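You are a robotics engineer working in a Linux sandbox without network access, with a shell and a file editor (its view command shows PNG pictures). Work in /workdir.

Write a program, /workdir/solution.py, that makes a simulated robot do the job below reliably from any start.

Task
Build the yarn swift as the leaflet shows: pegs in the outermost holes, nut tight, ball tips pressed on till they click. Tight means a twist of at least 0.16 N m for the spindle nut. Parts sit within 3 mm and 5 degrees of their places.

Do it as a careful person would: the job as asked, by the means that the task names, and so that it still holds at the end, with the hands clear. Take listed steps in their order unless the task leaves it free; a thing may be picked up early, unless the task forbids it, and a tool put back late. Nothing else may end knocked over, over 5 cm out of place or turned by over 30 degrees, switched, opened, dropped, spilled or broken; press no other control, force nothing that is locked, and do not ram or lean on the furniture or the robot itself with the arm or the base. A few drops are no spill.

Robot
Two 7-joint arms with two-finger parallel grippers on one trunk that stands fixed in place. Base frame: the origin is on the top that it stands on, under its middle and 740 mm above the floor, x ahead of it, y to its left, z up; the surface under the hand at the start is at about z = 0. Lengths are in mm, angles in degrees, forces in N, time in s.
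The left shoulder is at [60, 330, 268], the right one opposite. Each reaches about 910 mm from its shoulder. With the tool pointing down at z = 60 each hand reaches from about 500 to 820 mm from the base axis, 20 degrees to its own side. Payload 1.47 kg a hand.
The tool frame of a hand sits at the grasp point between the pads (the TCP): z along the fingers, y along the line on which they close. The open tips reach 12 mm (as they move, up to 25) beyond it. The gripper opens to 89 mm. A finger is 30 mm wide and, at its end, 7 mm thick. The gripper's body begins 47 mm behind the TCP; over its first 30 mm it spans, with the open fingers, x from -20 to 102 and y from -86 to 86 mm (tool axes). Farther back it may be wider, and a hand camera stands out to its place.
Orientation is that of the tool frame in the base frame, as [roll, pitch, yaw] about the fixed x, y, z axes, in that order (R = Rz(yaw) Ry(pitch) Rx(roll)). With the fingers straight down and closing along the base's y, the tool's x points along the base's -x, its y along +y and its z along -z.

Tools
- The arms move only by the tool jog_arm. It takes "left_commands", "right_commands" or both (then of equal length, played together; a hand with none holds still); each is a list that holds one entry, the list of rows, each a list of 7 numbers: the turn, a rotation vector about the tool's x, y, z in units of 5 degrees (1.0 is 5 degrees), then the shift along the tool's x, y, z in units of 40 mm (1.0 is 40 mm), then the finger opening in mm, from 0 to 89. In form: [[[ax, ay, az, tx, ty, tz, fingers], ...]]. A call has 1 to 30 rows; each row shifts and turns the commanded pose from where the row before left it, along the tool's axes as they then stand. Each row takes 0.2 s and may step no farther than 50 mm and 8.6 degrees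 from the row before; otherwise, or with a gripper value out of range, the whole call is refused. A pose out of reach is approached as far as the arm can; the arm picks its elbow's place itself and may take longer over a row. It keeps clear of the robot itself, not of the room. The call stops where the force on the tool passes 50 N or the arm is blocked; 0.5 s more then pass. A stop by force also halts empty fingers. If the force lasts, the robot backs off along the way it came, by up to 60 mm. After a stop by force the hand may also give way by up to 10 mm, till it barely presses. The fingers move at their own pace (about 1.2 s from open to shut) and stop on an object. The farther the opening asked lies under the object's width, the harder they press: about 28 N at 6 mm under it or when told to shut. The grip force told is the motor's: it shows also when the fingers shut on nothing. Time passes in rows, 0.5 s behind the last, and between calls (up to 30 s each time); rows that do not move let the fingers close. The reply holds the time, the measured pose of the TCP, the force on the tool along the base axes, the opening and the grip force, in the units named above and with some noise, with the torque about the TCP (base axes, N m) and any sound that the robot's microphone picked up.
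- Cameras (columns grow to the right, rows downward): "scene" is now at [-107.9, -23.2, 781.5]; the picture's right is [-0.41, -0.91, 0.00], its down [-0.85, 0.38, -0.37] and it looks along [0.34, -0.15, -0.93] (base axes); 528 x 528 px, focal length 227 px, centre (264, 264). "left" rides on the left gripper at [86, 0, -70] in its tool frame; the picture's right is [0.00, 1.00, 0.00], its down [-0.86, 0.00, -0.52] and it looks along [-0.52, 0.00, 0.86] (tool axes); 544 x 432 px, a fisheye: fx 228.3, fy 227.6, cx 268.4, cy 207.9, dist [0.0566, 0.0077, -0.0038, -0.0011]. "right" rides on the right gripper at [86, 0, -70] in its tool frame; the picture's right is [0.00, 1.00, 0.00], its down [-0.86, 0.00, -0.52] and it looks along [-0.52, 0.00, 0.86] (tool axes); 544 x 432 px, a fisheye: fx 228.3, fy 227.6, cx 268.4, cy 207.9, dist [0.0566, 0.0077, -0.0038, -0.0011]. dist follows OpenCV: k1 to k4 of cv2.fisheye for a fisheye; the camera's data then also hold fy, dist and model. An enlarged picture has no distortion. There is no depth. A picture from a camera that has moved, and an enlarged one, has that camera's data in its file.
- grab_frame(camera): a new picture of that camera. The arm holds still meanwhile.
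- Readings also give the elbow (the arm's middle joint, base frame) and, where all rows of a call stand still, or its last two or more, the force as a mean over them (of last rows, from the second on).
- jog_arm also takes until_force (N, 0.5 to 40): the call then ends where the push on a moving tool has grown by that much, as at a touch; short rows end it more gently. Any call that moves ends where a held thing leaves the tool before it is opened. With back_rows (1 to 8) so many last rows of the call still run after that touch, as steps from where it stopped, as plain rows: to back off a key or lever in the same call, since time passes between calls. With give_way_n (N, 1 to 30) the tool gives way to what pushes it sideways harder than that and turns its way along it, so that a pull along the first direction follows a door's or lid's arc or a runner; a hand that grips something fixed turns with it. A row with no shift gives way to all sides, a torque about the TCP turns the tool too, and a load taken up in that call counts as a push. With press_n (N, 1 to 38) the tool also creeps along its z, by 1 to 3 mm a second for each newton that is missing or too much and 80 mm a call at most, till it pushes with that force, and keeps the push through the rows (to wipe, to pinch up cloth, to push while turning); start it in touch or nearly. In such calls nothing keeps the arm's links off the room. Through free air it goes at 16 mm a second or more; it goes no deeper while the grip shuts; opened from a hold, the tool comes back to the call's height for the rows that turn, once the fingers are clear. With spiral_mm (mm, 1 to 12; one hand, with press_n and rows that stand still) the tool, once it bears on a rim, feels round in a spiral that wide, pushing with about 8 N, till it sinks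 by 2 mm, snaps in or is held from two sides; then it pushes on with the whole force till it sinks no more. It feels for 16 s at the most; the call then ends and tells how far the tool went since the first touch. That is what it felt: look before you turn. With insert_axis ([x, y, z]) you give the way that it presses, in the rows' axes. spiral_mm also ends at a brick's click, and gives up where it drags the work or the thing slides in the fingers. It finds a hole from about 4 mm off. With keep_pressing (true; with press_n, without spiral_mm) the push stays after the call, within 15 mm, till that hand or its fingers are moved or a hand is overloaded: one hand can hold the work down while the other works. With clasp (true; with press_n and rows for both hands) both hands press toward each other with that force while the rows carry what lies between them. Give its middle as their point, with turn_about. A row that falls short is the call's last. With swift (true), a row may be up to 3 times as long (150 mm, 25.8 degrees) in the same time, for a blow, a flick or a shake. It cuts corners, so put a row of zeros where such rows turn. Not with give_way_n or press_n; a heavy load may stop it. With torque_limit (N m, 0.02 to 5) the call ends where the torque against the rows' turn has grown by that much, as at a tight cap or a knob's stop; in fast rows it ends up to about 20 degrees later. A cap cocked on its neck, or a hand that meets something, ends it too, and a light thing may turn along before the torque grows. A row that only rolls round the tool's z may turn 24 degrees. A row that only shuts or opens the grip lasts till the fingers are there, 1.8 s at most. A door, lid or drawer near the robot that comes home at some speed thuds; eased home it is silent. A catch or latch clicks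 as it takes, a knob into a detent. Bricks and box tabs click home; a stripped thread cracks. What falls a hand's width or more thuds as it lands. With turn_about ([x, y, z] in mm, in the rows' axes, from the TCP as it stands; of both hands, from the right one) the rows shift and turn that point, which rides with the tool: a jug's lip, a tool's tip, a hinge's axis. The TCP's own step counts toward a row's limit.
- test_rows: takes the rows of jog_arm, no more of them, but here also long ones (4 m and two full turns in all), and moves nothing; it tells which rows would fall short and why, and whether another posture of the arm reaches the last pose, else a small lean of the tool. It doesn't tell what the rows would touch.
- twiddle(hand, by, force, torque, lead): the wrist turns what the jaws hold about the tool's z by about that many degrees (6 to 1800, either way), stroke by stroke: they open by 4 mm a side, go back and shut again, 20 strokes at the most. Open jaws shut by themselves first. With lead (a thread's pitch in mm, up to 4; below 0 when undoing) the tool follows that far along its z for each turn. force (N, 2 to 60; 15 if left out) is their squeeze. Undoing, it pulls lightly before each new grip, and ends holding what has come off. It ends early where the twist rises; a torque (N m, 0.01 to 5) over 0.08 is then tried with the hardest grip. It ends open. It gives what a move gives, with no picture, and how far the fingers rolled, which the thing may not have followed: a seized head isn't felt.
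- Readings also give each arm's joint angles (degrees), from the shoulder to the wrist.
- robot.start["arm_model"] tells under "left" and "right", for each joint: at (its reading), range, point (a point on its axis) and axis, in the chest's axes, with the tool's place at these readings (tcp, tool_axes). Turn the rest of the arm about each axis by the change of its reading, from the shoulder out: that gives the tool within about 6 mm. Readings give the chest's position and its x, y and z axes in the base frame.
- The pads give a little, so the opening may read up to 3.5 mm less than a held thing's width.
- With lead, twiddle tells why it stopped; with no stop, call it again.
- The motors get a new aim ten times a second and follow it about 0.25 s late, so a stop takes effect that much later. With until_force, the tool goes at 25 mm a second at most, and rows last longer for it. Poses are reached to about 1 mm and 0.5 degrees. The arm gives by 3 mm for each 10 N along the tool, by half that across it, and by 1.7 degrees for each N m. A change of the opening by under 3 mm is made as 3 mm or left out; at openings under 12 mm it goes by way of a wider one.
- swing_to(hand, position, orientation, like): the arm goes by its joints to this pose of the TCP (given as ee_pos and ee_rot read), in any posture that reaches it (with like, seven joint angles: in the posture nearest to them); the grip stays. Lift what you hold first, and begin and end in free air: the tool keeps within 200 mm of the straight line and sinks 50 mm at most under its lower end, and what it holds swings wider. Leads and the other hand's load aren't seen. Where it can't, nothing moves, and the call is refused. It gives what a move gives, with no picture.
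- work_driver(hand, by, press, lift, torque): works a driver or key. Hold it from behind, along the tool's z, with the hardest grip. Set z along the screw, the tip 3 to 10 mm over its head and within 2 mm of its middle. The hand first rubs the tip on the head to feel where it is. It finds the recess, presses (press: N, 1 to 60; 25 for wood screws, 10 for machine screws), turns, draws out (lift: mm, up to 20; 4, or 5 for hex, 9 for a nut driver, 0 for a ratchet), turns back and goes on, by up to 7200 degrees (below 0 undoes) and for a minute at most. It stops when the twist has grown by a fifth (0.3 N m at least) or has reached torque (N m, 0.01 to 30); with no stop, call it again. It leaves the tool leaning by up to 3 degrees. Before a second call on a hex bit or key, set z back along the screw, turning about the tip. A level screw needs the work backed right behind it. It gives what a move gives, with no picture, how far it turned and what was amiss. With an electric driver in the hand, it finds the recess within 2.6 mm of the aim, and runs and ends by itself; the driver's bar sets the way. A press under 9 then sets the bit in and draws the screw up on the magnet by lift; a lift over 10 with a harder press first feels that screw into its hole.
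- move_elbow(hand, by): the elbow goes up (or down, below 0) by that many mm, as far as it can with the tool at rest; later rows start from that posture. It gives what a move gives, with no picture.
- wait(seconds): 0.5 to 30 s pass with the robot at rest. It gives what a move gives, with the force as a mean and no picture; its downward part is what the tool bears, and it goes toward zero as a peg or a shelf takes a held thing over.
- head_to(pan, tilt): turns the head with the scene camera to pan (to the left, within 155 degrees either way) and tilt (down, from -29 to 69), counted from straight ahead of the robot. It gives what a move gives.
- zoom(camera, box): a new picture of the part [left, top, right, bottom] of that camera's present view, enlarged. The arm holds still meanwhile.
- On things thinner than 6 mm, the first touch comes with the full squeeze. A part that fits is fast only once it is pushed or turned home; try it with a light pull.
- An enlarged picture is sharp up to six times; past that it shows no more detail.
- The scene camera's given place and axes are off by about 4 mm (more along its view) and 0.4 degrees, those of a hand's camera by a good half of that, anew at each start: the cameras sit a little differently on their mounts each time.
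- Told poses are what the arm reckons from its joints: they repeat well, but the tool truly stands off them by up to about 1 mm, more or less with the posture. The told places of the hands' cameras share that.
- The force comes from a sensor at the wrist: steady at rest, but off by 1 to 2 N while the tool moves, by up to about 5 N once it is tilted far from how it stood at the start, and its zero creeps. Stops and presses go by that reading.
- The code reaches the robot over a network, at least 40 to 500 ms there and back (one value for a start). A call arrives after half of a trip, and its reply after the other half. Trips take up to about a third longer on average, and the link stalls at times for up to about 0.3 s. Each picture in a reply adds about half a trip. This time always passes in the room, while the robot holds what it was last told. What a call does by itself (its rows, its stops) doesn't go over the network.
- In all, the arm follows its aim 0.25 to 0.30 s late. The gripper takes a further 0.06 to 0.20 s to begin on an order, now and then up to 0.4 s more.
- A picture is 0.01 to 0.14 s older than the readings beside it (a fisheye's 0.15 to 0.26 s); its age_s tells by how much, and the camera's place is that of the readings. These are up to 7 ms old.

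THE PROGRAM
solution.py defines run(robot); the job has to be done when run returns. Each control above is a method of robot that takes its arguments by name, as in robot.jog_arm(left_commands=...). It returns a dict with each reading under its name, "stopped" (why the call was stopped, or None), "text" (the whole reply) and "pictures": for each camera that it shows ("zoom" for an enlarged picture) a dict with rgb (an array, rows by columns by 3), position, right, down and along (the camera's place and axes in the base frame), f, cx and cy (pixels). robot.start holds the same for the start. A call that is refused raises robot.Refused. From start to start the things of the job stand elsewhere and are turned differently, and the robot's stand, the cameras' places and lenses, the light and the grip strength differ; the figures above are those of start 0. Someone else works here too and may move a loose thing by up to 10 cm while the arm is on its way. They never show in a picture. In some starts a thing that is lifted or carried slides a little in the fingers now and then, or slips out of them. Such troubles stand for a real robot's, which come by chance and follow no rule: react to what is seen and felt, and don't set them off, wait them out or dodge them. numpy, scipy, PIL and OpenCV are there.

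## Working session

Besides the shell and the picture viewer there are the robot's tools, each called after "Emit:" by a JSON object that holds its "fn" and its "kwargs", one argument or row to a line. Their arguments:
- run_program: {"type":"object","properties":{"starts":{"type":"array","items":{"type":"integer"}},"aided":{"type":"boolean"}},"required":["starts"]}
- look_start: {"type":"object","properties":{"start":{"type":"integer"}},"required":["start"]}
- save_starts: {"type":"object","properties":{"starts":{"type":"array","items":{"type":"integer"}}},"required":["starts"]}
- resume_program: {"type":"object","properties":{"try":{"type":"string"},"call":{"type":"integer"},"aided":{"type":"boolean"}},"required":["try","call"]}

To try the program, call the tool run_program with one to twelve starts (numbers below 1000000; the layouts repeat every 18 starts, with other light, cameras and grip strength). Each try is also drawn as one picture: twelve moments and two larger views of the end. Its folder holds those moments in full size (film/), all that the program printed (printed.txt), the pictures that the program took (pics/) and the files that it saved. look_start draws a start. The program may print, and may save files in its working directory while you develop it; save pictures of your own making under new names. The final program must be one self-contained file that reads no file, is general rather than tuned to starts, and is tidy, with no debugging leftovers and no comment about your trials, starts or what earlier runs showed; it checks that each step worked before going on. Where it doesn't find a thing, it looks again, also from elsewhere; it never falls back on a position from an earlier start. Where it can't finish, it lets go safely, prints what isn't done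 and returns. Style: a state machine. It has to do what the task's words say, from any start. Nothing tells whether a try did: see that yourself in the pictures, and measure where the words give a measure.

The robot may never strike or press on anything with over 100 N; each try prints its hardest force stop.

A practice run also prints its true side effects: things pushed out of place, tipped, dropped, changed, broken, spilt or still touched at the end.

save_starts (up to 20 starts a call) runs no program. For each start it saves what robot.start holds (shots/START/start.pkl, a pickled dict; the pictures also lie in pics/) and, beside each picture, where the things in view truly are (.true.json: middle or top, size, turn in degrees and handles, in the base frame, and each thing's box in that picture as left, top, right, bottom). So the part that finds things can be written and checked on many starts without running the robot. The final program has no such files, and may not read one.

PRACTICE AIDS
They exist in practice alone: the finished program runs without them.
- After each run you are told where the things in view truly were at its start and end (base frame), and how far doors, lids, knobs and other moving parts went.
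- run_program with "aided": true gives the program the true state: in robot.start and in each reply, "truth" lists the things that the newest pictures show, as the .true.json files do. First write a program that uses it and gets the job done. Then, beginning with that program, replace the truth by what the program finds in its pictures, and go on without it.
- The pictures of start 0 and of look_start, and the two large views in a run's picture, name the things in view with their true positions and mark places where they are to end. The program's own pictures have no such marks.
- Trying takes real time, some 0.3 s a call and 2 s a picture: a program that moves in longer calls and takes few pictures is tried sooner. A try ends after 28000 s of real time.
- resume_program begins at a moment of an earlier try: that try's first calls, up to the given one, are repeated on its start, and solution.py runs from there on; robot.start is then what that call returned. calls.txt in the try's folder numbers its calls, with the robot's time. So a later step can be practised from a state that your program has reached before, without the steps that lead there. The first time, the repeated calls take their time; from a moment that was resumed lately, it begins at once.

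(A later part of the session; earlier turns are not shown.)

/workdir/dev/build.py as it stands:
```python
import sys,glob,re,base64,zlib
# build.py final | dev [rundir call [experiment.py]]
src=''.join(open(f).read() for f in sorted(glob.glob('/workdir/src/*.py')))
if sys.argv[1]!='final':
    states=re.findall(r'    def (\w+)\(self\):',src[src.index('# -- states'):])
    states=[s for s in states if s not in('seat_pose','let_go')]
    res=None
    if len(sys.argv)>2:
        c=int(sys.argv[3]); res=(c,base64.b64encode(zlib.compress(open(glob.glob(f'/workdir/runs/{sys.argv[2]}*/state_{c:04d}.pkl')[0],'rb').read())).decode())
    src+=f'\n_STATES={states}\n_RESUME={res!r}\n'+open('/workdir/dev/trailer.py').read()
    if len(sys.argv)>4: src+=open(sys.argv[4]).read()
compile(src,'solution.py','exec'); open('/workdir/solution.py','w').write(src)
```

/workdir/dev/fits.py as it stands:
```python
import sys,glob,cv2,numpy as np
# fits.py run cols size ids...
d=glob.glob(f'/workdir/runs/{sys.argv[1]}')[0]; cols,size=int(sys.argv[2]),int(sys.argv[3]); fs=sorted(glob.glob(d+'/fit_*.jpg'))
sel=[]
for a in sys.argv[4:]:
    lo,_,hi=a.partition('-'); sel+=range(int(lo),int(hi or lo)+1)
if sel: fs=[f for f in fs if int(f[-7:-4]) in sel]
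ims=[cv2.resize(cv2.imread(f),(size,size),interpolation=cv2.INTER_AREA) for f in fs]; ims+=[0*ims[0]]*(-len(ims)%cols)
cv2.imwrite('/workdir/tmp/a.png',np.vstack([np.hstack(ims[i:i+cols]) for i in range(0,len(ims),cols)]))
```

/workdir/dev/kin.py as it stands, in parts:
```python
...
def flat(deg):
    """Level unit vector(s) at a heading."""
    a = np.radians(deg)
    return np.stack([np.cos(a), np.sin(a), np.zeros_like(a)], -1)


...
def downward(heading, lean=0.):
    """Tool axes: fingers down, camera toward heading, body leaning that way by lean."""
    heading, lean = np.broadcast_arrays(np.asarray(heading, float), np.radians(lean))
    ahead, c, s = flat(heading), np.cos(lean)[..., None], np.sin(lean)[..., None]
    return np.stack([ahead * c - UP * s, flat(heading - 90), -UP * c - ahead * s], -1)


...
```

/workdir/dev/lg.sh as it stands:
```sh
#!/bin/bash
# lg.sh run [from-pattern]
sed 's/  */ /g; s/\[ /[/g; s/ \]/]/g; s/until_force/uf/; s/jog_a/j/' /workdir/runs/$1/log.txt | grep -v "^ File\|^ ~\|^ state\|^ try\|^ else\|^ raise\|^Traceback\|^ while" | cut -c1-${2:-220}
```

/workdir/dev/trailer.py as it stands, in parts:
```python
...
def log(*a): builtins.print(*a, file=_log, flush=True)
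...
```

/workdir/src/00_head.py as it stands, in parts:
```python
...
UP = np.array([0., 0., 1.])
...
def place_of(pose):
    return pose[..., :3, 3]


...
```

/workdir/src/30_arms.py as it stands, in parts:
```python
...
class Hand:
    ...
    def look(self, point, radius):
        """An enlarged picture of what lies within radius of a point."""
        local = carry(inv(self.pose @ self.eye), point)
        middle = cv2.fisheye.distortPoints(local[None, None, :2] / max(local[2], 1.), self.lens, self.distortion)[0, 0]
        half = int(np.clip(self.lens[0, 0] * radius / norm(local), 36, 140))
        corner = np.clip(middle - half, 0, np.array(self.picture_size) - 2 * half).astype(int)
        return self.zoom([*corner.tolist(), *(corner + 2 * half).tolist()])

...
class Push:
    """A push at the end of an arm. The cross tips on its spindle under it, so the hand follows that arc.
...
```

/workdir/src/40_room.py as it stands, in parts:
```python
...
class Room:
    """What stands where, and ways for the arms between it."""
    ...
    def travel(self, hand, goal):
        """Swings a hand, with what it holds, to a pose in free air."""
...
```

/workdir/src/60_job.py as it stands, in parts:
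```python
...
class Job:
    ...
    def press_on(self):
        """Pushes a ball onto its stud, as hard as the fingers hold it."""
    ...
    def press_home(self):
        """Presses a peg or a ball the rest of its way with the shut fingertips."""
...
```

```bash
cd /workdir && dev/lg.sh 029_start2 170 > tmp/o2; awk '/STATE tighten/{f=1} f' tmp/o2 | awk '/STATE (plug_in|press_on|press_home|tighten)/{p=1} /STATE (release|recover)/{p=0} p||/fit |TROUBLE/' | sed 's/ T \[[^]]*\]//; s/fitted/m/' | cut -c1-110 | head -150
```

```text
STATE tighten call 276 built 7 nut
 277 622s j r 2 [308.3 -269.9 126.4] [180. -0.1 -73.8] F [0. 0.3 0.2] w 44.0 0.0
 278 624s j r 2 [308.6 -269.7 126.6] [-179.9 -0.2 -73.8] F [1.5 1.2 0.7] w 28.8 26.0
 279 625s j r 2 [308.2 -270.3 126.6] [-179.9 -0.2 -76.8] F [0.4 0.7 0.3] w 28.8 25.8
 280 626s j r 2 [308.3 -270.4 126.6] [-180. -0.1 -79.4] F [0.2 0.4 0.5] w 28.8 26.2
 281 627s j r 2 [308.3 -270.4 126.5] [-180. -0.1 -82.3] F [0.2 -0.1 0.2] w 28.8 25.8
 282 628s j r 2 [308.3 -270.4 126.5] [180. -0.1 -85.3] F [-0.3 0.2 0.8] w 28.8 25.8
 283 630s j r 2 [308.6 -270.5 126.4] [180. 0. -88.3] F [-0.1 0.4 0.9] w 28.8 25.6
 fit 61 check sup 0.72 n 42 at [308. -270.3 0.] d [-0.1 -0.4 0.] [0. 0. 0.]
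 fit 62 check sup 0.74 n 90 at [308. -270.4 98.] d [-0.3 -0.2 0.] [0. 0. 0.]
 fit 63 measure_cross sup 0.55 n 303 at [308. -270.2 70.] d [-0.5 0.2 0.] [0. 0. -0.1]
 fit 64 m sup 0.75 n 226 at [265. -492.7 22.] d [2.3 -3.1 0.] [0. 0. 0.]
 fit 65 measure_load sup 0.96 n 114 at [434. -116.8 148.3] d [-1. 0.1 0.] [0. 0. 0.]
 fit 66 measure_load sup 0.79 n 116 at [433.5 -117.4 145.7] d [-1.8 0.1 -2.6] [-0.1 7.9 0.]
 fit 67 measure_seat sup 0.85 n 85 at [433.8 -114.9 88.] d [0. 0.8 0.] [0. 0. 0.2]
STATE plug_in call 305 built 8 peg
 306 663s j r 2 [434.5 -115. 187.2] [-179.9 -0.2 51.1] F [0.1 0.4 0.3] w 14.0 25.6
 307 664s j r 2 [434.8 -114.7 179.6] [-180. -0.2 51.1] F [-0.4 0.8 0.3] w 14.0 25.9
 308 665s j r 1 [433.5 -114.3 187.4] [-180. -0.2 51.1] F [0.1 0.3 0.2] w 14.0 26.4
 309 666s j r 2 [434.2 -114.3 179.2] [-180. -0.2 51.1] F [0.3 0.5 0.6] w 14.0 26.1
 310 669s j r 10 [433.7 -114.3 169.2] [-180. -0.2 51.1] F [0.2 0.5 0.6] w 14.0 26.0
 311 673s j r 10 [438.8 -109.7 154.7] [-180. 4.3 51.1] F [1.2 1.4 1.9] w 14.0 25.6
 312 674s j r 2 [438.8 -108.1 150.] [179.9 5.1 51.] F [0.1 0. 3.6] w 14.0 25.5
 313 675s j r 2 [438.8 -108.1 148.3] [179.9 5.2 51.] F [-0.1 0.8 4.1] w 14.0 25.9
 314 676s j r 2 [439.6 -108.6 145.6] [-180. 5.4 50.9] F [0.1 0.3 5.] w 14.0 25.9
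 315 677s j r 2 [439.7 -108.6 144.] [-180. 5.5 50.9] F [-0.7 -0.3 4.6] w 14.0 25.5
 316 679s j r 2 [439. -108.3 141.7] [-180. 5.5 50.9] F [-0.2 0. 4.3] w 14.0 26.3
 317 680s j r 2 [439. -108.3 140.1] [-180. 5.5 50.9] F [-0.1 0.2 4.1] w 14.0 26.1
 318 681s j r 2 [439.4 -108.6 138.8] [-180. 5.5 50.9] F [-0.7 -0.4 6.] w 14.0 26.6
 319 682s j r 2 [439.1 -108.3 138.] [-180. 5.5 50.9] F [-0.2 -0.3 7.9] w 14.0 26.2
 320 683s j r 2 [439.9 -108.2 136.2] [-180. 5.9 50.8] F [-0.5 -0.6 12.1] w 14.0 25.5
 321 687s j r 12 [433.7 -115.2 157.6] [180. 0. 50.9] F [-0.1 1.6 0.4] w 14.0 25.5
 fit 68 check sup 0.55 n 95 at [434.1 -114.3 88.] d [0.7 0.2 0.] [0. 0. 0.]
 fit 69 check sup 0.76 n 69 at [434.7 -113.9 88.] d [1.3 -0. 0.] [0. 0. 0.]
 fit 70 m sup 0.69 n 228 at [210.7 -501.2 22.] d [1. -0.2 0.] [0. 0. 0.]
 fit 71 measure_load sup 0.97 n 115 at [182.1 -425.5 148.3] d [-0.9 0.2 0.] [0. 0. 0.]
 fit 72 measure_load sup 0.98 n 116 at [180.4 -424.7 145.9] d [-2.7 0.2 -2.4] [-0. -0.1 -0.]
 fit 73 measure_seat sup 0.99 n 101 at [182.9 -427.1 88.] d [0.4 0.6 0.] [0. 0. -0.]
STATE plug_in call 339 built 9 peg
 340 714s j r 2 [185.6 -428.4 189.6] [180. 15.1 -23.8] F [0.1 0.6 0.7] w 13.6 26.0
 341 715s j r 2 [186. -428.9 181.6] [-179.9 15.2 -23.8] F [0.1 0.7 0.2] w 13.6 26.1
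 342 718s j r 10 [185.8 -428.9 171.7] [-179.9 15.2 -23.8] F [0. 0.7 0.7] w 13.6 26.0
 343 721s j r 10 [181.5 -433.5 157.5] [-176. 14. -22.8] F [0.5 1.2 2.5] w 13.6 26.4
 344 722s j r 2 [181.3 -435.7 153.2] [-174.6 13.8 -22.5] F [1.2 2.3 5.5] w 13.6 25.8
 345 723s j r 2 [180.8 -436. 151.1] [-174.2 13.6 -22.5] F [1.3 2.1 6.6] w 13.6 26.1
 346 724s j r 2 [181.1 -436.4 149.2] [-174.2 13.6 -22.5] F [1.1 2.3 8.2] w 13.6 25.9
 347 726s j r 2 [181.1 -436.2 146.5] [-174. 13.4 -22.5] F [0.9 2. 8.3] w 13.6 25.7
 348 727s j r 2 [180.9 -435.8 144.1] [-173.9 13.4 -22.5] F [1.1 2.1 7.9] w 13.6 25.9
 349 728s j r 2 [180.9 -435.4 142.3] [-174. 13.3 -22.5] F [1.4 1.6 7.7] w 13.6 25.7
 350 729s j r 2 [181.4 -435.6 140.7] [-174. 13.3 -22.5] F [0.8 1.8 8.1] w 13.6 25.8
 351 730s j r 2 [181.2 -435.5 139.6] [-174. 13.2 -22.5] F [1.1 2.1 10.4] w 13.6 26.0
 352 732s j r 2 [181.5 -435.9 138.4] [-173.9 13.2 -22.4] F [0.3 1.2 14.1] w 13.6 26.3
 353 735s j r 12 [186.1 -429. 159.9] [-179.9 14.8 -23.9] F [-0.1 0.8 0.5] w 13.6 25.9
 fit 74 check sup 0.77 n 95 at [183.4 -427. 88.] d [0.4 0.3 0.] [0. 0. 0.]
 fit 75 check sup 0.72 n 70 at [185.6 -428.3 88.] d [2.9 -0.1 0.] [0. 0. 0.]
 fit 76 m sup 0.79 n 227 at [155.1 -508.9 22.] d [-0.1 0.7 0.] [0. 0. 0.]
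 fit 77 measure_load sup 0.93 n 117 at [464.3 -395.6 149.6] d [0.2 0.1 0.] [0. 0. 0.]
 fit 78 measure_load sup 0.75 n 120 at [463.8 -396.9 146.6] d [-1.2 0.1 -3.] [0.2 9.5 -0.]
 fit 79 measure_seat sup 0.97 n 101 at [465.1 -394.7 88.] d [-0. 1.3 0.] [0. 0. 0.]
STATE plug_in call 371 built 10 peg
 372 761s j r 2 [465.8 -392.6 189.8] [179.8 14.8 66.] F [0. 0.1 0.5] w 14.0 26.3
 373 762s j r 2 [466.5 -392.7 181.4] [179.8 14.8 66.] F [0.3 0.6 1.1] w 14.0 26.2
 374 763s j r 1 [466.2 -392.8 189.1] [179.8 14.8 66.] F [-0.1 0.4 0.7] w 14.0 25.6
 375 764s j r 2 [465.9 -393.1 181.1] [179.8 14.8 66.] F [0.2 0.4 0.3] w 14.0 26.1
 376 766s j r 1 [465.6 -392.3 188.6] [179.8 14.8 66.1] F [-0.2 0.2 0.5] w 14.0 26.1
 377 767s j r 2 [465.8 -392.6 180.8] [179.8 14.8 66.] F [0. 0.2 0.6] w 14.0 26.4
 378 770s j r 10 [466.3 -392.5 170.5] [179.8 14.8 66.] F [0.2 0. 1.] w 14.0 26.1
 379 772s j r 10 [471.7 -397.1 156.5] [-176. 14.2 67.1] F [-0.2 0.5 2.3] w 14.0 25.9
 380 774s j r 2 [472.9 -397.7 152.4] [-174.7 13.8 67.5] F [-0.3 0.7 3.3] w 14.0 25.3
 381 775s j r 2 [473.1 -397.8 150.6] [-174.6 13.7 67.5] F [-1. 1. 4.2] w 14.0 26.1
 382 776s j r 2 [473. -397.9 148.5] [-174.6 13.7 67.5] F [-1.2 1.5 4.8] w 14.0 25.9
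 383 777s j r 2 [472.7 -397.9 145.7] [-174.5 13.6 67.6] F [-1.4 1.3 5.] w 14.0 25.9
 384 778s j r 2 [472.8 -397.2 144.3] [-174.6 13.7 67.6] F [-0.2 0.4 4.9] w 14.0 26.1
 385 780s j r 2 [472.2 -397.2 141.8] [-174.6 13.7 67.6] F [-0.1 0.5 4.7] w 14.0 25.7
 386 781s j r 2 [472.3 -397.5 140.5] [-174.4 13.6 67.6] F [-1.1 0.8 5.3] w 14.0 26.2
 387 782s j r 2 [472.7 -397.3 139.3] [-174.5 13.5 67.6] F [0.1 1. 7.7] w 14.0 25.9
 388 783s j r 2 [472.8 -397.7 137.9] [-174.4 13.3 67.6] F [-0.8 0.5 10.5] w 14.0 25.9
 389 786s j r 12 [466. -392.7 157.5] [-179.8 14.7 66.2] F [-0.2 0.5 0.3] w 14.0 25.8
 fit 80 check sup 0.68 n 95 at [465.1 -394.2 88.] d [0.5 0.2 0.] [0. 0. 0.]
 fit 81 check sup 0.59 n 70 at [465. -392.8 88.] d [1.7 0.9 0.] [0. 0. 0.]
 fit 82 m sup 0.69 n 228 at [101.4 -517.2 22.] d [1.6 -0.2 0.] [0. 0. 0.]
 fit 83 measure_load sup 0.85 n 118 at [151.2 -146.5 147.1] d [0.6 -0.3 0.] [0. 0. 0.]
 fit 84 measure_load sup 0.97 n 120 at [150. -148.1 144.4] d [-1.4 -0.3 -2.7] [-0.2 -0.5 -0.]
 fit 85 measure_seat sup 1.00 n 101 at [151.7 -145.6 88.] d [0.3 -0.9 0.] [0. 0. -0.]
STATE plug_in call 410 built 11 peg
 411 818s j r 1 [154.7 -141.9 192.7] [-180. 15.3 51.6] F [0.4 0. 0.4] w 14.0 26.0
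 412 819s j r 2 [154.7 -142.1 184.3] [180. 15.5 51.6] F [0.2 0.2 0.5] w 14.0 26.1
 413 820s j r 1 [154.8 -141.9 193.3] [180. 15.5 51.6] F [0.2 0.1 0.3] w 14.0 26.1
 414 822s j r 2 [155. -141.6 184.9] [180. 15.5 51.6] F [0.6 0.1 0.6] w 14.0 26.2
 415 824s j r 10 [155.2 -141.4 175.] [180. 15.5 51.6] F [0. -0.1 1.] w 14.0 25.6
 416 827s j r 10 [149.2 -136.1 160.6] [175.9 15.6 50.4] F [-0.1 0.3 3.1] w 14.0 25.9
 417 828s j r 2 [147.6 -134.8 156.9] [174.7 15.3 50.1] F [0.5 -0.3 7.7] w 14.0 25.6
 418 830s j r 2 [147.7 -133. 154.8] [174. 15.5 50.] F [0.3 0.6 10.9] w 14.0 26.2
 419 831s j r 2 [147.2 -133.3 153.5] [173.9 15.3 50.] F [0.3 -0.1 14.3] w 14.0 25.6
 420 832s j r 2 [147.3 -132.4 151.8] [173.4 15.3 50.] F [-1.9 1.3 17.9] w 14.0 26.3
 421 833s j r 2 [146.7 -133. 149.7] [173.2 15.2 50.] F [-0.8 0.8 20.5] w 14.0 25.7
 422 834s j r 2 [145.9 -134.3 144.5] [173. 15.1 50.] F [-0.6 0. 16.5] w 13.6 26.3
 423 835s j r 2 [147.1 -134.3 144.3] [173.3 15.1 50.1] F [-1.8 1.1 15.9] w 13.6 25.5
 424 837s j r 2 [147.3 -135. 143.2] [173.4 15. 50.2] F [-3. 1.4 16.3] w 14.0 25.4
 425 838s j r 2 [146.7 -136.3 140.1] [173. 15.1 50.] F [-1.4 -0.7 16.4] w 14.0 26.0
 426 839s j r 2 [147.8 -137.5 136.] [172.7 15.2 49.8] F [0.7 -3.3 12.3] w 14.0 26.0
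 427 842s j r 12 [155.3 -140.7 155.8] [179.9 15.2 51.7] F [0.1 0.1 0.4] w 14.0 25.3
STATE press_home call 427 built 11 peg
 428 844s j r 2 [155.4 -140.7 155.7] [-179.6 15.3 51.8] F [-0.1 0.4 0.4] w 25.6 0.0 heard: thud
 429 846s j r 6 [154.6 -141. 240.1] [-179.6 15.2 51.8] F [-0.1 0.3 0.5] w 26.0 0.0
 430 848s j r 2 [154.7 -141. 239.9] [-179.6 15.3 51.8] F [0.1 0.4 0.7] w 0.0 21.6
 431 849s j r 3 [152.1 -144.7 232.] [-179.9 -0.1 51.7] F [-0.3 0.6 0.5] w 0.0 21.5
 432 850s j r 2 [151.8 -145.3 223.5] [-179.8 0. 51.7] F [0.3 0.7 0.9] w 0.0 21.3
 433 851s j r 1 [151.8 -145.4 233.] [-179.8 -0.1 51.7] F [-0.3 0.7 -0.1] w 0.0 21.0
 434 852s j r 2 [151.8 -145.6 225.1] [-179.8 0. 51.7] F [0.1 0.6 0.2] w 0.0 20.6
 435 854s j r 6 [152. -145.3 218.7] [-179.8 0. 51.7] F [0.2 0.4 0.2] w 0.0 20.6
 436 857s j r 10 [142.8 -138.5 202.7] [175.9 -0.3 51.6] F [-0.1 0.6 0.3] w 0.0 21.2
 437 858s j r 2 [141.8 -137.5 198.2] [175.2 0.1 51.6] F [-0.2 0.4 0.6] w 0.0 20.8
 438 860s j r 2 [142.1 -137.5 195.8] [175.2 0.1 51.6] F [0. 0.2 0.5] w 0.0 20.7
 439 861s j r 2 [142.9 -137.8 194.7] [175.2 0.1 51.6] F [0. 0.3 0.6] w 0.0 21.0
 440 862s j r 2 [142.7 -138.1 192.4] [175.2 0.1 51.6] F [-0.4 0. 0.4] w 0.0 21.1
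 441 863s j r 2 [142.5 -138.3 189.9] [175.2 0.1 51.6] F [0.4 0.4 0.] w 0.0 21.1
 442 866s j r 12 [151.5 -145.4 205.2] [179.8 0. 51.7] F [-0.2 0.5 0.5] w 0.0 20.9
 443 868s j r 3 [151.4 -145.5 235.5] [179.8 0. 51.7] F [0.2 0.3 0.3] w 0.0 21.0
 fit 86 check sup 0.14 n 94 at [151.1 -140.6 88.] d [3.6 3.5 0.] [0. 0. 0.]
 fit 87 check sup 0.22 n 70 at [151.9 -135.4 88.] d [8.2 6.2 0.] [0. 0. 0.]
 fit 88 m sup 0.64 n 64 at [277. -581.4 0.] d [0.3 -1.9 0.] [0. 0. 0.]
 fit 89 measure_load sup 0.78 n 48 at [433.7 -114.6 238.] d [0. -1.2 -0.] [0. 0. 0.]
 fit 90 measure_load sup 0.94 n 46 at [432.4 -114.5 236.6] d [-1.1 -0.7 -1.4] [0. -0.1 -0.]
 fit 91 measure_seat sup 0.10 n 70 at [438.1 -117.8 88.] d [0.5 -6.2 0.] [0. 0. 0.]
TROUBLE the place for the ball is not where it was
 fit 92 measure_cross sup 0.38 n 324 at [306.6 -269. 70.] d [-2.3 -0.2 0.] [0. 0. 0.1]
 fit 93 measure_load sup 0.83 n 48 at [458.7 -142.3 236.4] d [-1.1 -0.1 0.] [0. 0. 0.]
 fit 94 measure_load sup 0.88 n 48 at [460.2 -142.2 237.6] d [0.4 -0.3 1.3] [0. 0. -0.]
 fit 95 measure_seat sup 0.82 n 70 at [457.3 -136.9 88.] d [0.1 5. 0.] [0. 0. 0.]
STATE press_on call 468 built 12 ball
 469 907s j r 2 [459.1 -135.9 228.8] [-179.9 0. 10.4] F [-0.4 0.6 0.6] w 26.0 25.5
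 470 908s j r 2 [459.1 -135.9 220.5] [-179.9 0. 10.4] F [0. 0.6 0.4] w 26.0 25.6
 471 911s j r 8 [459.5 -135.4 213.6] [-179.9 0. 10.4] F [0.3 0.9 0.4] w 26.0 25.8
 472 914s j r 10 [467.1 -128.5 199.1] [177.7 3.5 10.3] F [-0.1 0. 1.2] w 26.0 25.7
 473 915s j r 2 [468.4 -126.7 196.] [177.4 4.5 10.2] F [0. 0.4 3.7] w 26.0 26.3
 474 916s j r 2 [469.6 -126.5 195.2] [177.4 4.4 10.2] F [0.1 0.8 5.7] w 26.0 26.1
 475 917s j r 2 [469.8 -126.4 194.1] [177. 4.5 10.2] F [0.2 1. 7.3] w 26.0 26.3
 476 918s j r 2 [470.2 -126.4 192.8] [177. 4.4 10.2] F [0.6 1.4 9.2] w 26.0 25.7
 477 920s j r 2 [470. -126.3 190.2] [177.1 4.7 10.3] F [0.8 1.2 7.3] w 26.0 25.5
 478 921s j r 2 [468.9 -127.1 187.6] [177. 4.9 10.3] F [0.7 1. 5.5] w 25.2 25.5
 479 922s j r 2 [468. -128.2 186.7] [177. 4.9 10.3] F [0.3 0.8 5.5] w 25.2 25.8
 480 923s j r 2 [467.7 -127.4 185.8] [177. 4.6 10.3] F [0.5 0.4 6.1] w 25.2 26.0
 481 926s j r 12 [459.4 -135.5 205.4] [179.9 0.3 10.3] F [0. 0.8 0.3] w 25.2 26.2
STATE press_home call 481 built 12 ball
 482 928s j r 2 [459.3 -135.5 205.3] [-179.7 0. 10.3] F [0.1 0.8 0.2] w 40.0 0.1
 483 930s j r 4 [458.9 -135.7 253.2] [-179.7 -0.1 10.3] F [-0.1 0.7 -0.3] w 40.0 0.0
 484 932s j r 2 [458.8 -135.7 252.8] [-179.7 0. 10.3] F [-0.1 0.8 0.3] w 0.0 20.5
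 485 933s j r 1 [457.1 -137. 245.8] [-179.7 0. 10.3] F [0.3 0.3 0.2] w 0.0 20.4
 486 934s j r 2 [457.4 -137. 237.2] [-179.7 0.1 10.3] F [-0.4 0.9 0.4] w 0.0 19.7
```

```bash
cd /workdir && awk '/STATE press_home call 481/{f=1} f' tmp/o2 | awk '/STATE (plug_in|press_on|press_home|tighten)/{p=1} /STATE (release|recover)/{p=0} p||/fit |TROUBLE/' | sed 's/fitted/m/' | cut -c1-120 | head -85 | grep -v "F \[[^]]* \(0\.[0-9]*\|-0.[0-9]*\)\] T"
```

```text
STATE press_home call 481 built 12 ball
 488 939s j r 10 [465.6 -129.3 217.6] [177.9 3.6 10.3] F [0. 0.7 1.] T [-4 -4 1] w 0.0 19.6
 489 940s j r 2 [467.5 -127.5 213.4] [177.2 4.2 10.3] F [0.3 0.4 2.9] T [3 -1 1] w 0.0 19.9
 490 942s j r 2 [468.2 -126.6 212.] [177.2 4.1 10.3] F [0.6 1.1 4.3] T [-6 0 2] w 0.0 20.2
 491 943s j r 2 [469.3 -126.6 210.5] [177.3 4.5 10.3] F [0.5 1.1 5.5] T [-2 -3 0] w 0.0 20.1
 492 944s j r 2 [469. -126.7 209.9] [177.3 4.3 10.3] F [1. 1.4 7.3] T [-1 -4 1] w 0.0 20.1
 493 945s j r 2 [469.7 -125.6 208.2] [177.3 4.2 10.3] F [1.4 1.7 9.7] T [-7 -3 1] w 0.0 20.4
 494 946s j r 2 [470.4 -125.9 207.1] [177.1 4.5 10.3] F [1.6 1.8 11.8] T [-2 -1 -1] w 0.0 20.0
 495 948s j r 2 [470.6 -125.4 206.2] [177.1 4.3 10.4] F [2.2 2.3 14.1] T [-6 -3 1] w 0.0 20.1
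 496 949s j r 2 [471.3 -124.9 205.] [176.9 4.3 10.4] F [1.9 2.6 17.] T [-6 -11 2] w 0.0 19.9
 497 950s j r 2 [471.9 -124.1 203.7] [176.7 4.4 10.2] F [2.6 2.2 20.1] T [-2 -7 2] w 0.0 20.2
 498 951s j r 2 [472.5 -123.3 202.5] [176.6 4.7 10.3] F [2.7 2.7 22.5] T [-4 -10 2] w 0.0 19.2
 499 952s j r 2 [473. -123.3 201.6] [176.6 4.6 10.3] F [3.1 3.1 24.1] T [-5 -7 1] w 0.0 20.0
 500 954s j r 2 [473.1 -122.9 200.6] [176.6 4.6 10.3] F [3.8 3.5 26.8] T [-6 -7 2] w 0.0 20.5
 501 955s j r 2 [474.1 -122.3 199.4] [176.2 4.7 10.3] F [4.2 3.2 29.1] T [1 -9 2] w 0.0 20.4
 502 956s j r 2 [474.6 -122.1 198.3] [176.3 4.5 10.3] F [5. 4.1 31.2] T [-4 -7 3] w 0.0 19.9
 503 957s j r 2 [474.2 -121.9 197.6] [176.4 4.7 10.] F [5.2 4.5 33.6] T [-4 -18 4] w 0.0 20.0
 504 959s j r 2 [475.3 -121.5 196.1] [176.2 5. 10.] F [6.3 5. 35.6] T [-2 -17 4] w 0.0 19.7
 fit 96 check sup 0.95 n 64 at [456.1 -138.4 178.5] d [-1.4 -1.3 0.] [0. 0. 0.]
 fit 97 m sup 0.67 n 64 at [351.1 -650.2 0.] d [0.6 1.2 0.] [0. 0. 0.]
 fit 98 measure_load sup 0.91 n 46 at [157.4 -404.9 238.2] d [-1.2 -0.6 0.] [0. 0. 0.]
 fit 99 measure_load sup 0.89 n 46 at [157.5 -404.9 238.3] d [-1. -0.6 0.1] [0. -0.1 0.]
 fit 100 measure_seat sup 0.76 n 70 at [155.7 -405. 88.] d [-2.6 -2.3 0.] [0. 0. 0.]
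STATE press_on call 524 built 13 ball
 529 998s j r 2 [147.7 -412.5 194.9] [-177.8 -4.4 11.7] F [-0.2 0.6 2.6] T [-7 2 0] w 26.0 25.5
 530 999s j r 2 [147.6 -413.1 193.4] [-177.5 -4.7 11.7] F [-0.1 0.8 3.5] T [-8 -1 0] w 26.0 25.8
 531 1000s j r 2 [147.5 -412.6 191.5] [-177.6 -4.7 11.7] F [-0.3 0.3 4.9] T [-8 1 0] w 26.0 25.7
 532 1002s j r 2 [146.8 -412.7 190.] [-177.6 -4.8 11.7] F [-0.4 0.5 5.6] T [-7 -7 -1] w 26.0 25.8
 533 1003s j r 2 [147.4 -413.3 188.8] [-177.6 -4.8 11.7] F [-1.1 0.3 7.2] T [-9 -7 0] w 26.0 25.3
 534 1004s j r 2 [146.8 -412.2 186.1] [-177.2 -5.1 11.6] F [-0.2 0.8 6.7] T [-4 -6 1] w 25.2 25.7
 535 1005s j r 2 [147.5 -413. 185.3] [-177.2 -5.1 11.7] F [-0.7 0.3 8.1] T [-4 -7 3] w 25.6 25.3
 536 1006s j r 2 [146.9 -413.1 184.5] [-177.3 -5.2 11.6] F [-0.4 0.3 9.2] T [-3 -6 2] w 25.6 25.8
STATE press_home call 537 built 13 ball
 545 1023s j r 2 [145.5 -414.7 213.2] [-177.4 -4. 11.5] F [-0.7 0.3 2.4] T [-7 -2 0] w 0.0 19.9
 546 1024s j r 2 [145.3 -415.1 211.8] [-177.4 -4.5 11.5] F [-0.7 0.3 3.6] T [-7 -4 -1] w 0.0 20.1
 547 1025s j r 2 [145. -415.2 210.2] [-177.6 -4.6 11.5] F [-0.7 -0.4 6.8] T [-4 0 1] w 0.0 20.3
 548 1027s j r 2 [144.2 -415.1 208.9] [-177.5 -5.2 11.5] F [-0.8 -0.8 9.] T [0 -2 0] w 0.0 20.2
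 549 1028s j r 2 [143.1 -416.7 207.5] [-177.2 -5.6 11.4] F [-1.1 0.1 12.3] T [-11 -5 0] w 0.0 19.6
 550 1029s j r 2 [143.2 -416.9 206.3] [-177.3 -5.7 11.3] F [-2.2 -0.7 15.1] T [-4 -12 0] w 0.0 19.9
 551 1030s j r 2 [143. -417.5 204.9] [-177.2 -6.1 11.2] F [-2.6 -1.2 18.3] T [-10 -9 -2] w 0.0 20.3
 552 1031s j r 2 [141.8 -417.8 203.3] [-177.3 -6.7 11.6] F [-2.3 -1.4 21.6] T [-11 -7 -2] w 0.0 19.9
 553 1033s j r 2 [141.2 -419.1 202.] [-177.2 -7. 11.4] F [-2.8 -1.2 24.7] T [-12 -12 1] w 0.0 20.3
 554 1034s j r 2 [140.7 -419. 200.7] [-177.3 -7.4 11.1] F [-3.3 -2.2 28.] T [-9 -12 -2] w 0.0 19.8
 555 1035s j r 2 [140.6 -420.4 198.9] [-176.9 -7.9 11.4] F [-4.6 -2.1 32.] T [-9 -16 -1] w 0.0 19.6
 556 1036s j r 2 [139.6 -420.6 197.3] [-177.3 -8.1 11.2] F [-4.5 -2.9 35.8] T [-11 -7 -1] w 0.0 19.9
TROUBLE the ball does not go home
PRINT the ball does not go home
 fit 101 m sup 0.72 n 64 at [206.7 -734.8 0.] d [-0.8 1.5 0.] [0. 0. 0.]
 fit 102 measure_load sup 0.83 n 46 at [158.1 -403.7 237.4] d [0.4 -0.8 0.] [0. 0. 0.]
 fit 103 measure_load sup 0.89 n 46 at [156.7 -403.6 236.2] d [-0.9 -0.4 -1.2] [0. -0.1 0.]
 fit 104 measure_seat sup 0.33 n 70 at [146.2 -401.7 88.] d [-10.4 -5.3 0.] [0. 0. 0.]
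TROUBLE the place for the ball is not where it was
 fit 105 m sup 0.69 n 64 at [206.8 -733.8 0.] d [-0.1 0.9 0.] [0. 0. 0.]
 fit 106 measure_load sup 0.83 n 46 at [158. -403.9 237.2] d [0.1 -0.8 0.] [0. 0. 0.]
 fit 107 measure_load sup 0.91 n 46 at [156.7 -403.8 236.1] d [-1.2 -0.4 -1.1] [0. -0.1 -0.]
 fit 108 measure_seat sup 0.37 n 70 at [146.2 -401.7 88.] d [-10.4 -5.3 0.] [0. 0. 0.]
TROUBLE the place for the ball is not where it was
 fit 109 measure_cross sup 0.41 n 391 at [307.9 -270.2 70.] d [-0.6 0.1 0.] [0. 0. -0.2]
 fit 110 measure_load sup 0.73 n 46 at [160.6 -404.5 238.1] d [0.5 1.4 0.] [0. 0. 0.]
 fit 111 measure_load sup 0.91 n 46 at [158.9 -405.4 236.5] d [-1.2 0.8 -1.6] [-0. -0.1 0.]
 fit 112 measure_seat sup 0.27 n 70 at [152.6 -413.1 88.] d [-1.8 -10.4 0.] [0. 0. 0.]
TROUBLE the place for the ball is not where it was
 fit 113 m sup 0.67 n 64 at [208.8 -733.5 0.] d [1.8 0.8 0.] [0. 0. 0.]
```

```bash
cd /workdir && dev/lg.sh 029_start0 170 > tmp/o1; awk '/STATE press_on/{f=1} f' tmp/o1 | awk '/STATE (plug_in|press_on|press_home|tighten)/{p=1} /STATE (release|recover)/{p=0} p||/fit |TROUBLE/' | sed 's/ T \[[^]]*\]//; s/fitted/m/' | cut -c1-110 | grep -v "F \[[^]]* \(0\.[0-9]*\|-0.[0-9]*\)\] w" | head -70; python3 dev/fits.py 029_start2 6 300 83 84 85 88 93 95 96-101
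```

```text
STATE press_on call 383 built 12 ball
 388 749s j r 2 [375. -23.9 194.8] [-178.6 4.9 79.4] F [0. 0.6 2.3] w 26.9 27.3
 389 750s j r 2 [375.3 -23.8 193.2] [-178.6 4.8 79.4] F [-0.1 0.5 3.7] w 26.9 27.9
 390 752s j r 2 [375.8 -24.3 191.1] [-178.6 5.2 79.4] F [0. 0.6 4.1] w 26.9 28.0
 391 753s j r 2 [375.8 -23.7 190.] [-178.6 5.1 79.4] F [0. 0.4 5.3] w 26.9 28.1
 392 754s j r 2 [375.1 -23.2 189.1] [-178.7 5.1 79.4] F [0. 0.4 6.3] w 26.9 27.9
 393 755s j r 2 [375.3 -23. 187.9] [-178.7 5.1 79.4] F [-0.2 0.3 7.2] w 26.9 28.1
 394 756s j r 2 [375.7 -23.3 186.9] [-178.8 5.2 79.4] F [0.3 1.2 8.2] w 26.9 27.9
 395 757s j r 2 [375.3 -23.2 185.] [-178.8 5.2 79.4] F [0.3 1. 8.3] w 26.9 27.5
 396 758s j r 2 [374.9 -23. 183.1] [-178.8 5.3 79.4] F [0.2 0.8 8.7] w 26.9 28.2 heard: snap
 fit 87 check sup 0.80 n 64 at [369.9 -36. 178.5] d [0.7 0.2 0.] [0. 0. 0.]
 fit 88 m sup 0.80 n 64 at [128.4 -623.6 0.] d [0.9 -3.5 0.] [0. 0. 0.]
 fit 89 measure_load sup 0.85 n 48 at [198.6 -403.7 238.2] d [0.5 0.3 0.] [0. 0. 0.]
 fit 90 measure_load sup 0.98 n 48 at [198. -403. 237.5] d [-0.3 0.2 -0.7] [-0. -0. -0.]
 fit 91 measure_seat sup 0.84 n 69 at [199.8 -404. 88.] d [1.5 0.5 0.] [0. 0. 0.]
STATE press_on call 415 built 13 ball
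 420 794s j r 2 [195. -415.9 195.] [-175.6 2.7 -54.9] F [-0.1 0.2 3.1] w 26.0 27.8
 421 795s j r 2 [194.6 -416.2 193.7] [-175.5 2.6 -54.9] F [-0.2 0.2 4.] w 26.0 28.0
 422 796s j r 2 [194.8 -416.1 192.5] [-175.6 2.6 -54.9] F [-0.1 0.1 4.6] w 26.0 27.9
 423 797s j r 2 [195. -416.3 191.1] [-175.5 2.5 -54.9] F [-0.3 -0.4 5.8] w 26.0 27.3
 424 798s j r 2 [194.9 -416.6 189.6] [-175. 2.5 -55.] F [-0.8 -0.5 7.8] w 26.0 27.8
 425 799s j r 2 [194.8 -417.3 188.6] [-175. 2.4 -55.] F [-0.5 -0.7 9.2] w 26.0 27.7
 426 800s j r 2 [194.3 -417.3 187.4] [-174.6 2.6 -55.1] F [-0.5 -0.8 10.9] w 26.0 28.6
STATE press_home call 427 built 13 ball
 435 816s j r 2 [194.1 -416.9 213.7] [-175.8 2.5 -54.8] F [-0.1 -0.2 1.8] w 0.0 21.8
 436 817s j r 2 [194.3 -417.1 212.2] [-175.7 2.4 -54.8] F [-0.1 -0.4 3.5] w 0.0 21.9
 437 818s j r 2 [193.4 -417.7 210.7] [-175.3 2.6 -54.9] F [-0.2 -0.5 5.8] w 0.0 22.0
 438 820s j r 2 [193.8 -418. 209.2] [-175.2 2.5 -54.9] F [-0.7 -1.4 8.3] w 0.0 21.6
 439 821s j r 2 [194.4 -418.8 208.] [-174.8 2.6 -55.] F [-1. -1.4 11.4] w 0.0 22.3
 440 822s j r 2 [193.5 -419.9 206.1] [-174.4 2.9 -55.1] F [-0.7 -1.4 13.1] w 0.0 21.3
 441 823s j r 2 [192.8 -419.5 202.7] [-174.4 2.9 -55.1] F [-0.8 -1.7 11.4] w 0.0 21.8 heard: snap
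 fit 92 check sup 0.68 n 64 at [200.8 -402.2 178.5] d [-0.9 1.8 0.] [0. 0. 0.]
 fit 93 m sup 0.94 n 64 at [281.7 -566.9 0.] d [0.5 -2.7 0.] [0. 0. 0.]
 fit 94 measure_load sup 0.84 n 50 at [465.5 -306.8 238.] d [0.5 -0.4 0.] [0. 0. 0.]
 fit 95 measure_load sup 0.86 n 50 at [465.4 -306.9 237.8] d [0.4 -0.4 -0.2] [0. 0. 0.]
 fit 96 measure_seat sup 0.89 n 70 at [466.1 -304.4 88.] d [1.5 0.4 0.] [0. 0. 0.]
STATE press_on call 461 built 14 ball
 469 863s j r 10 [474.7 -308.6 197.7] [-177.8 3.8 4.7] F [0.1 0.4 1.3] w 26.9 27.9
 470 864s j r 2 [477.1 -309.7 195.1] [-177.6 4.1 4.7] F [-0.1 0.2 2.8] w 26.9 27.5
 471 865s j r 2 [477.6 -309.4 193.4] [-177.3 4.4 4.7] F [-0.1 0.2 4.2] w 26.9 27.9
 472 866s j r 2 [477.5 -309.9 192.2] [-177.3 4.4 4.7] F [0.1 -0.3 5.7] w 26.9 27.9
 473 867s j r 2 [478. -309. 191.1] [-177.3 4.3 4.7] F [0.6 -0.2 6.9] w 26.9 28.0
 474 868s j r 2 [477.9 -309.4 189.2] [-177.5 4.6 4.7] F [0.6 0. 7.5] w 26.9 27.7
 475 870s j r 2 [478.3 -310. 188.2] [-177.3 4.6 4.6] F [0.8 -0.2 8.8] w 26.9 28.0
 476 871s j r 2 [478.5 -309.1 187.5] [-177.3 4.5 4.6] F [1.3 -0.3 10.] w 26.9 28.5
STATE press_home call 477 built 14 ball
 487 889s j r 2 [479.1 -310. 213.9] [-177.7 4.2 4.8] F [0. -0.2 2.5] w 0.0 22.0
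 488 890s j r 2 [479.5 -310.1 212.2] [-177.5 4.6 4.8] F [0.6 0. 3.7] w 0.0 22.5
 489 891s j r 2 [480. -310.5 210.9] [-177.5 4.4 4.8] F [0.7 -0.4 5.6] w 0.0 22.1
 490 892s j r 2 [480.5 -311.1 209.3] [-177.5 4.3 4.8] F [0.9 -0.4 7.1] w 0.0 21.7
 491 893s j r 2 [480.8 -311. 208.5] [-177.5 4.2 4.8] F [1. -0.3 9.] w 0.0 21.8
 492 894s j r 2 [481.6 -310.9 207.] [-177.3 4.6 4.7] F [1.5 -0.6 10.9] w 0.0 21.8
 493 896s j r 2 [482. -311. 205.8] [-177.3 4.5 4.7] F [1.7 -0.5 12.7] w 0.0 22.0
 494 897s j r 2 [482.3 -311.1 204.3] [-176.9 4.6 4.6] F [2.2 -0.9 15.1] w 0.0 21.7
 495 898s j r 2 [483.3 -311.4 202.6] [-176.9 4.7 4.5] F [1.8 -0.9 17.] w 0.0 22.6
 496 899s j r 2 [482.3 -311.9 199.2] [-176.9 4.9 4.5] F [2. -0.4 15.8] w 0.0 22.3 heard: snap
 fit 97 check sup 0.73 n 64 at [464.6 -303.5 178.5] d [-1.4 1. 0.] [0. 0. 0.]
 fit 98 m sup 0.81 n 64 at [158.3 -557.1 0.] d [0.8 -2.9 0.] [0. 0. 0.]
 fit 99 measure_load sup 0.80 n 46 at [101.7 -139.2 238.9] d [0.5 -0.2 0.] [0. 0. 0.]
 fit 100 measure_load sup 0.93 n 46 at [100.5 -140.5 237.1] d [-1.2 0. -1.8] [-0. -0.1 -0.]
 fit 101 measure_seat sup 0.82 n 70 at [102.2 -136.7 88.] d [2.7 -1.5 0.] [0. 0. 0.]
STATE press_on call 517 built 15 ball
 524 941s j r 2 [91.8 -129.8 195.2] [175. -1.1 51.5] F [-0.3 0.2 2.9] w 26.0 28.0
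 525 942s j r 2 [91.5 -130.5 193.2] [175. -1.2 51.5] F [-0.5 0.6 3.6] w 26.0 27.8
 526 943s j r 2 [91.2 -129.5 192.4] [175. -1.2 51.5] F [-0.3 0.1 4.4] w 26.0 28.0
 527 944s j r 2 [91.6 -130.2 191.] [174.6 -1.5 51.5] F [-0.7 0.4 4.4] w 26.0 28.2
 528 946s j r 2 [91.6 -129.6 189.7] [174.6 -1.5 51.5] F [-0.7 0.3 6.1] w 26.0 28.1
 529 947s j r 2 [91.9 -129.7 188.5] [174.7 -1.6 51.5] F [-1.3 0.6 7.5] w 26.0 27.8
 530 948s j r 2 [91.3 -129.1 187.] [174.7 -1.6 51.6] F [-1.4 0.5 9.1] w 26.0 27.7
 531 949s j r 2 [90.8 -129.5 186.] [174.4 -1.6 51.6] F [-1.5 0.9 9.8] w 26.0 27.6
```

View /workdir/tmp/a.png

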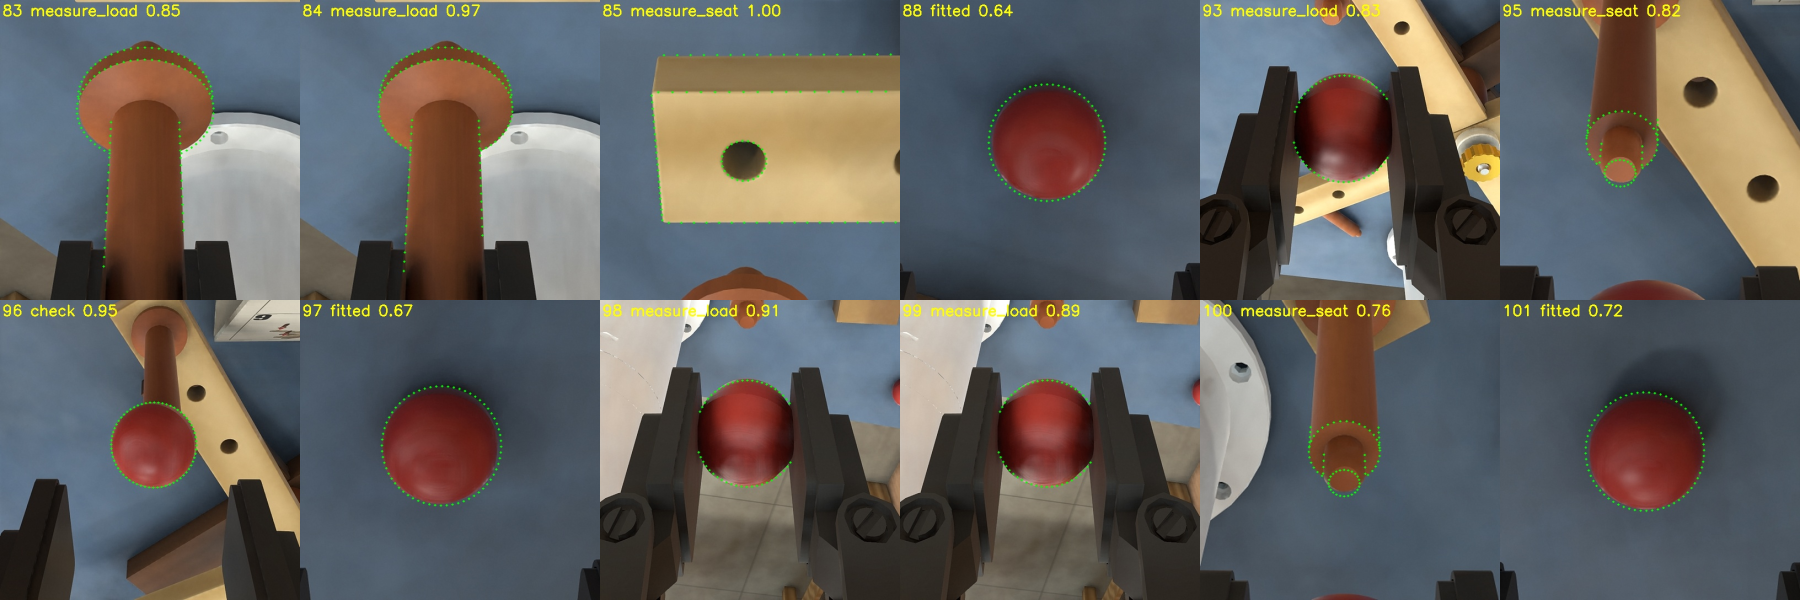

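```bash
cd /workdir && ls runs/029_start2/state_04[5-8]*; cat > tmp/e.py <<'E'

def experiment(job, name):
    L, R = job.hands; log(name, place_of(job.target))
    Room.obstacles = (lambda f: lambda s, h, without=(): [o for o in f(s, h, without) if not o.pad])(Room.obstacles)
    T = place_of(job.target)
    job.room.travel(L, downward(T + UP * 10 + flat(110) * 130, 110, 50))
    def see(t=''):
        p = L.look(place_of(R.pose) - UP * 27 if R.width > 3 and R.width < 30 else T + UP * 3, 30); cv2.imwrite('side_%03d.jpg' % _N['calls'], p.rgb[::-1, ::-1, ::-1].astype(np.uint8)); log('SEE', _N['calls'], t)
    f = Push.follow
    def follow(s, poses):
        f(s, poses); log('   F %.1f h %.1f' % (s.force, s.height), np.array(s.drift))
        if s.force < 12 and R.width > 3 or int(s.height * 10) % 3 == 0: see()
    Push.follow = follow
    g = Push.__init__
    def init(s, *a): see('before'); g(s, *a)
    Push.__init__ = init
    see('start')
    nxt = job.press_on(); see('after')
    if nxt == job.press_home:
        try: job.press_home()
        except Trouble as t: log(t)
        see('end')
E
python3 dev/build.py dev 029_start2 468 tmp/e.py
```

```text
runs/029_start2/state_0450.pkl
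runs/029_start2/state_0458.pkl
runs/029_start2/state_0462.pkl
runs/029_start2/state_0463.pkl
runs/029_start2/state_0465.pkl
runs/029_start2/state_0468.pkl
runs/029_start2/state_0481.pkl
```

Emit:
{"fn": "resume_program", "kwargs": {
  "try": "029_start2",
  "call": 468
}}

```text
start 2: the program ran to its end; ended at 972 s after 54 calls; force stops 0; side effects: none; picture: runs/030_start2/film.png
truly, at the start (base frame, mm): 
truly, at the end (base frame, mm): swift base middle [307.0, -270.0, 58.0], turned -130.0 degrees; cross foot middle [307.0, -270.0, 11.0], turned 141.0 degrees; spacer column middle [308.0, -270.0, 42.0], turned -15.0 degrees; bearing ring middle [306.0, -270.0, 92.0], turned -54.0 degrees; swift arm middle [307.0, -271.0, 79.0], turned 42.0 degrees; swift arm middle [307.0, -271.0, 79.0], turned -50.0 degrees; yarn peg middle [101.0, -189.0, 11.0], turned 148.0 degrees; yarn peg middle [436.0, -423.0, 129.0], turned -5.0 degrees; yarn peg middle [157.0, -404.0, 130.0], turned -79.0 degrees; yarn peg middle [456.0, -139.0, 130.0], turned -19.0 degrees; spindle nut middle [307.0, -270.0, 105.0], turned 108.0 degrees; ball tip middle [4.0, -589.0, 12.0], turned -1.0 degrees; ball tip middle [455.0, -140.0, 189.0], turned 78.0 degrees; ball tip middle [206.0, -735.0, 12.0], turned 8.0 degrees; ball tip middle [351.0, -650.0, 12.0], turned 25.0 degrees; leaflet middle [562.0, -374.0, 133.0], turned -79.0 degrees
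```

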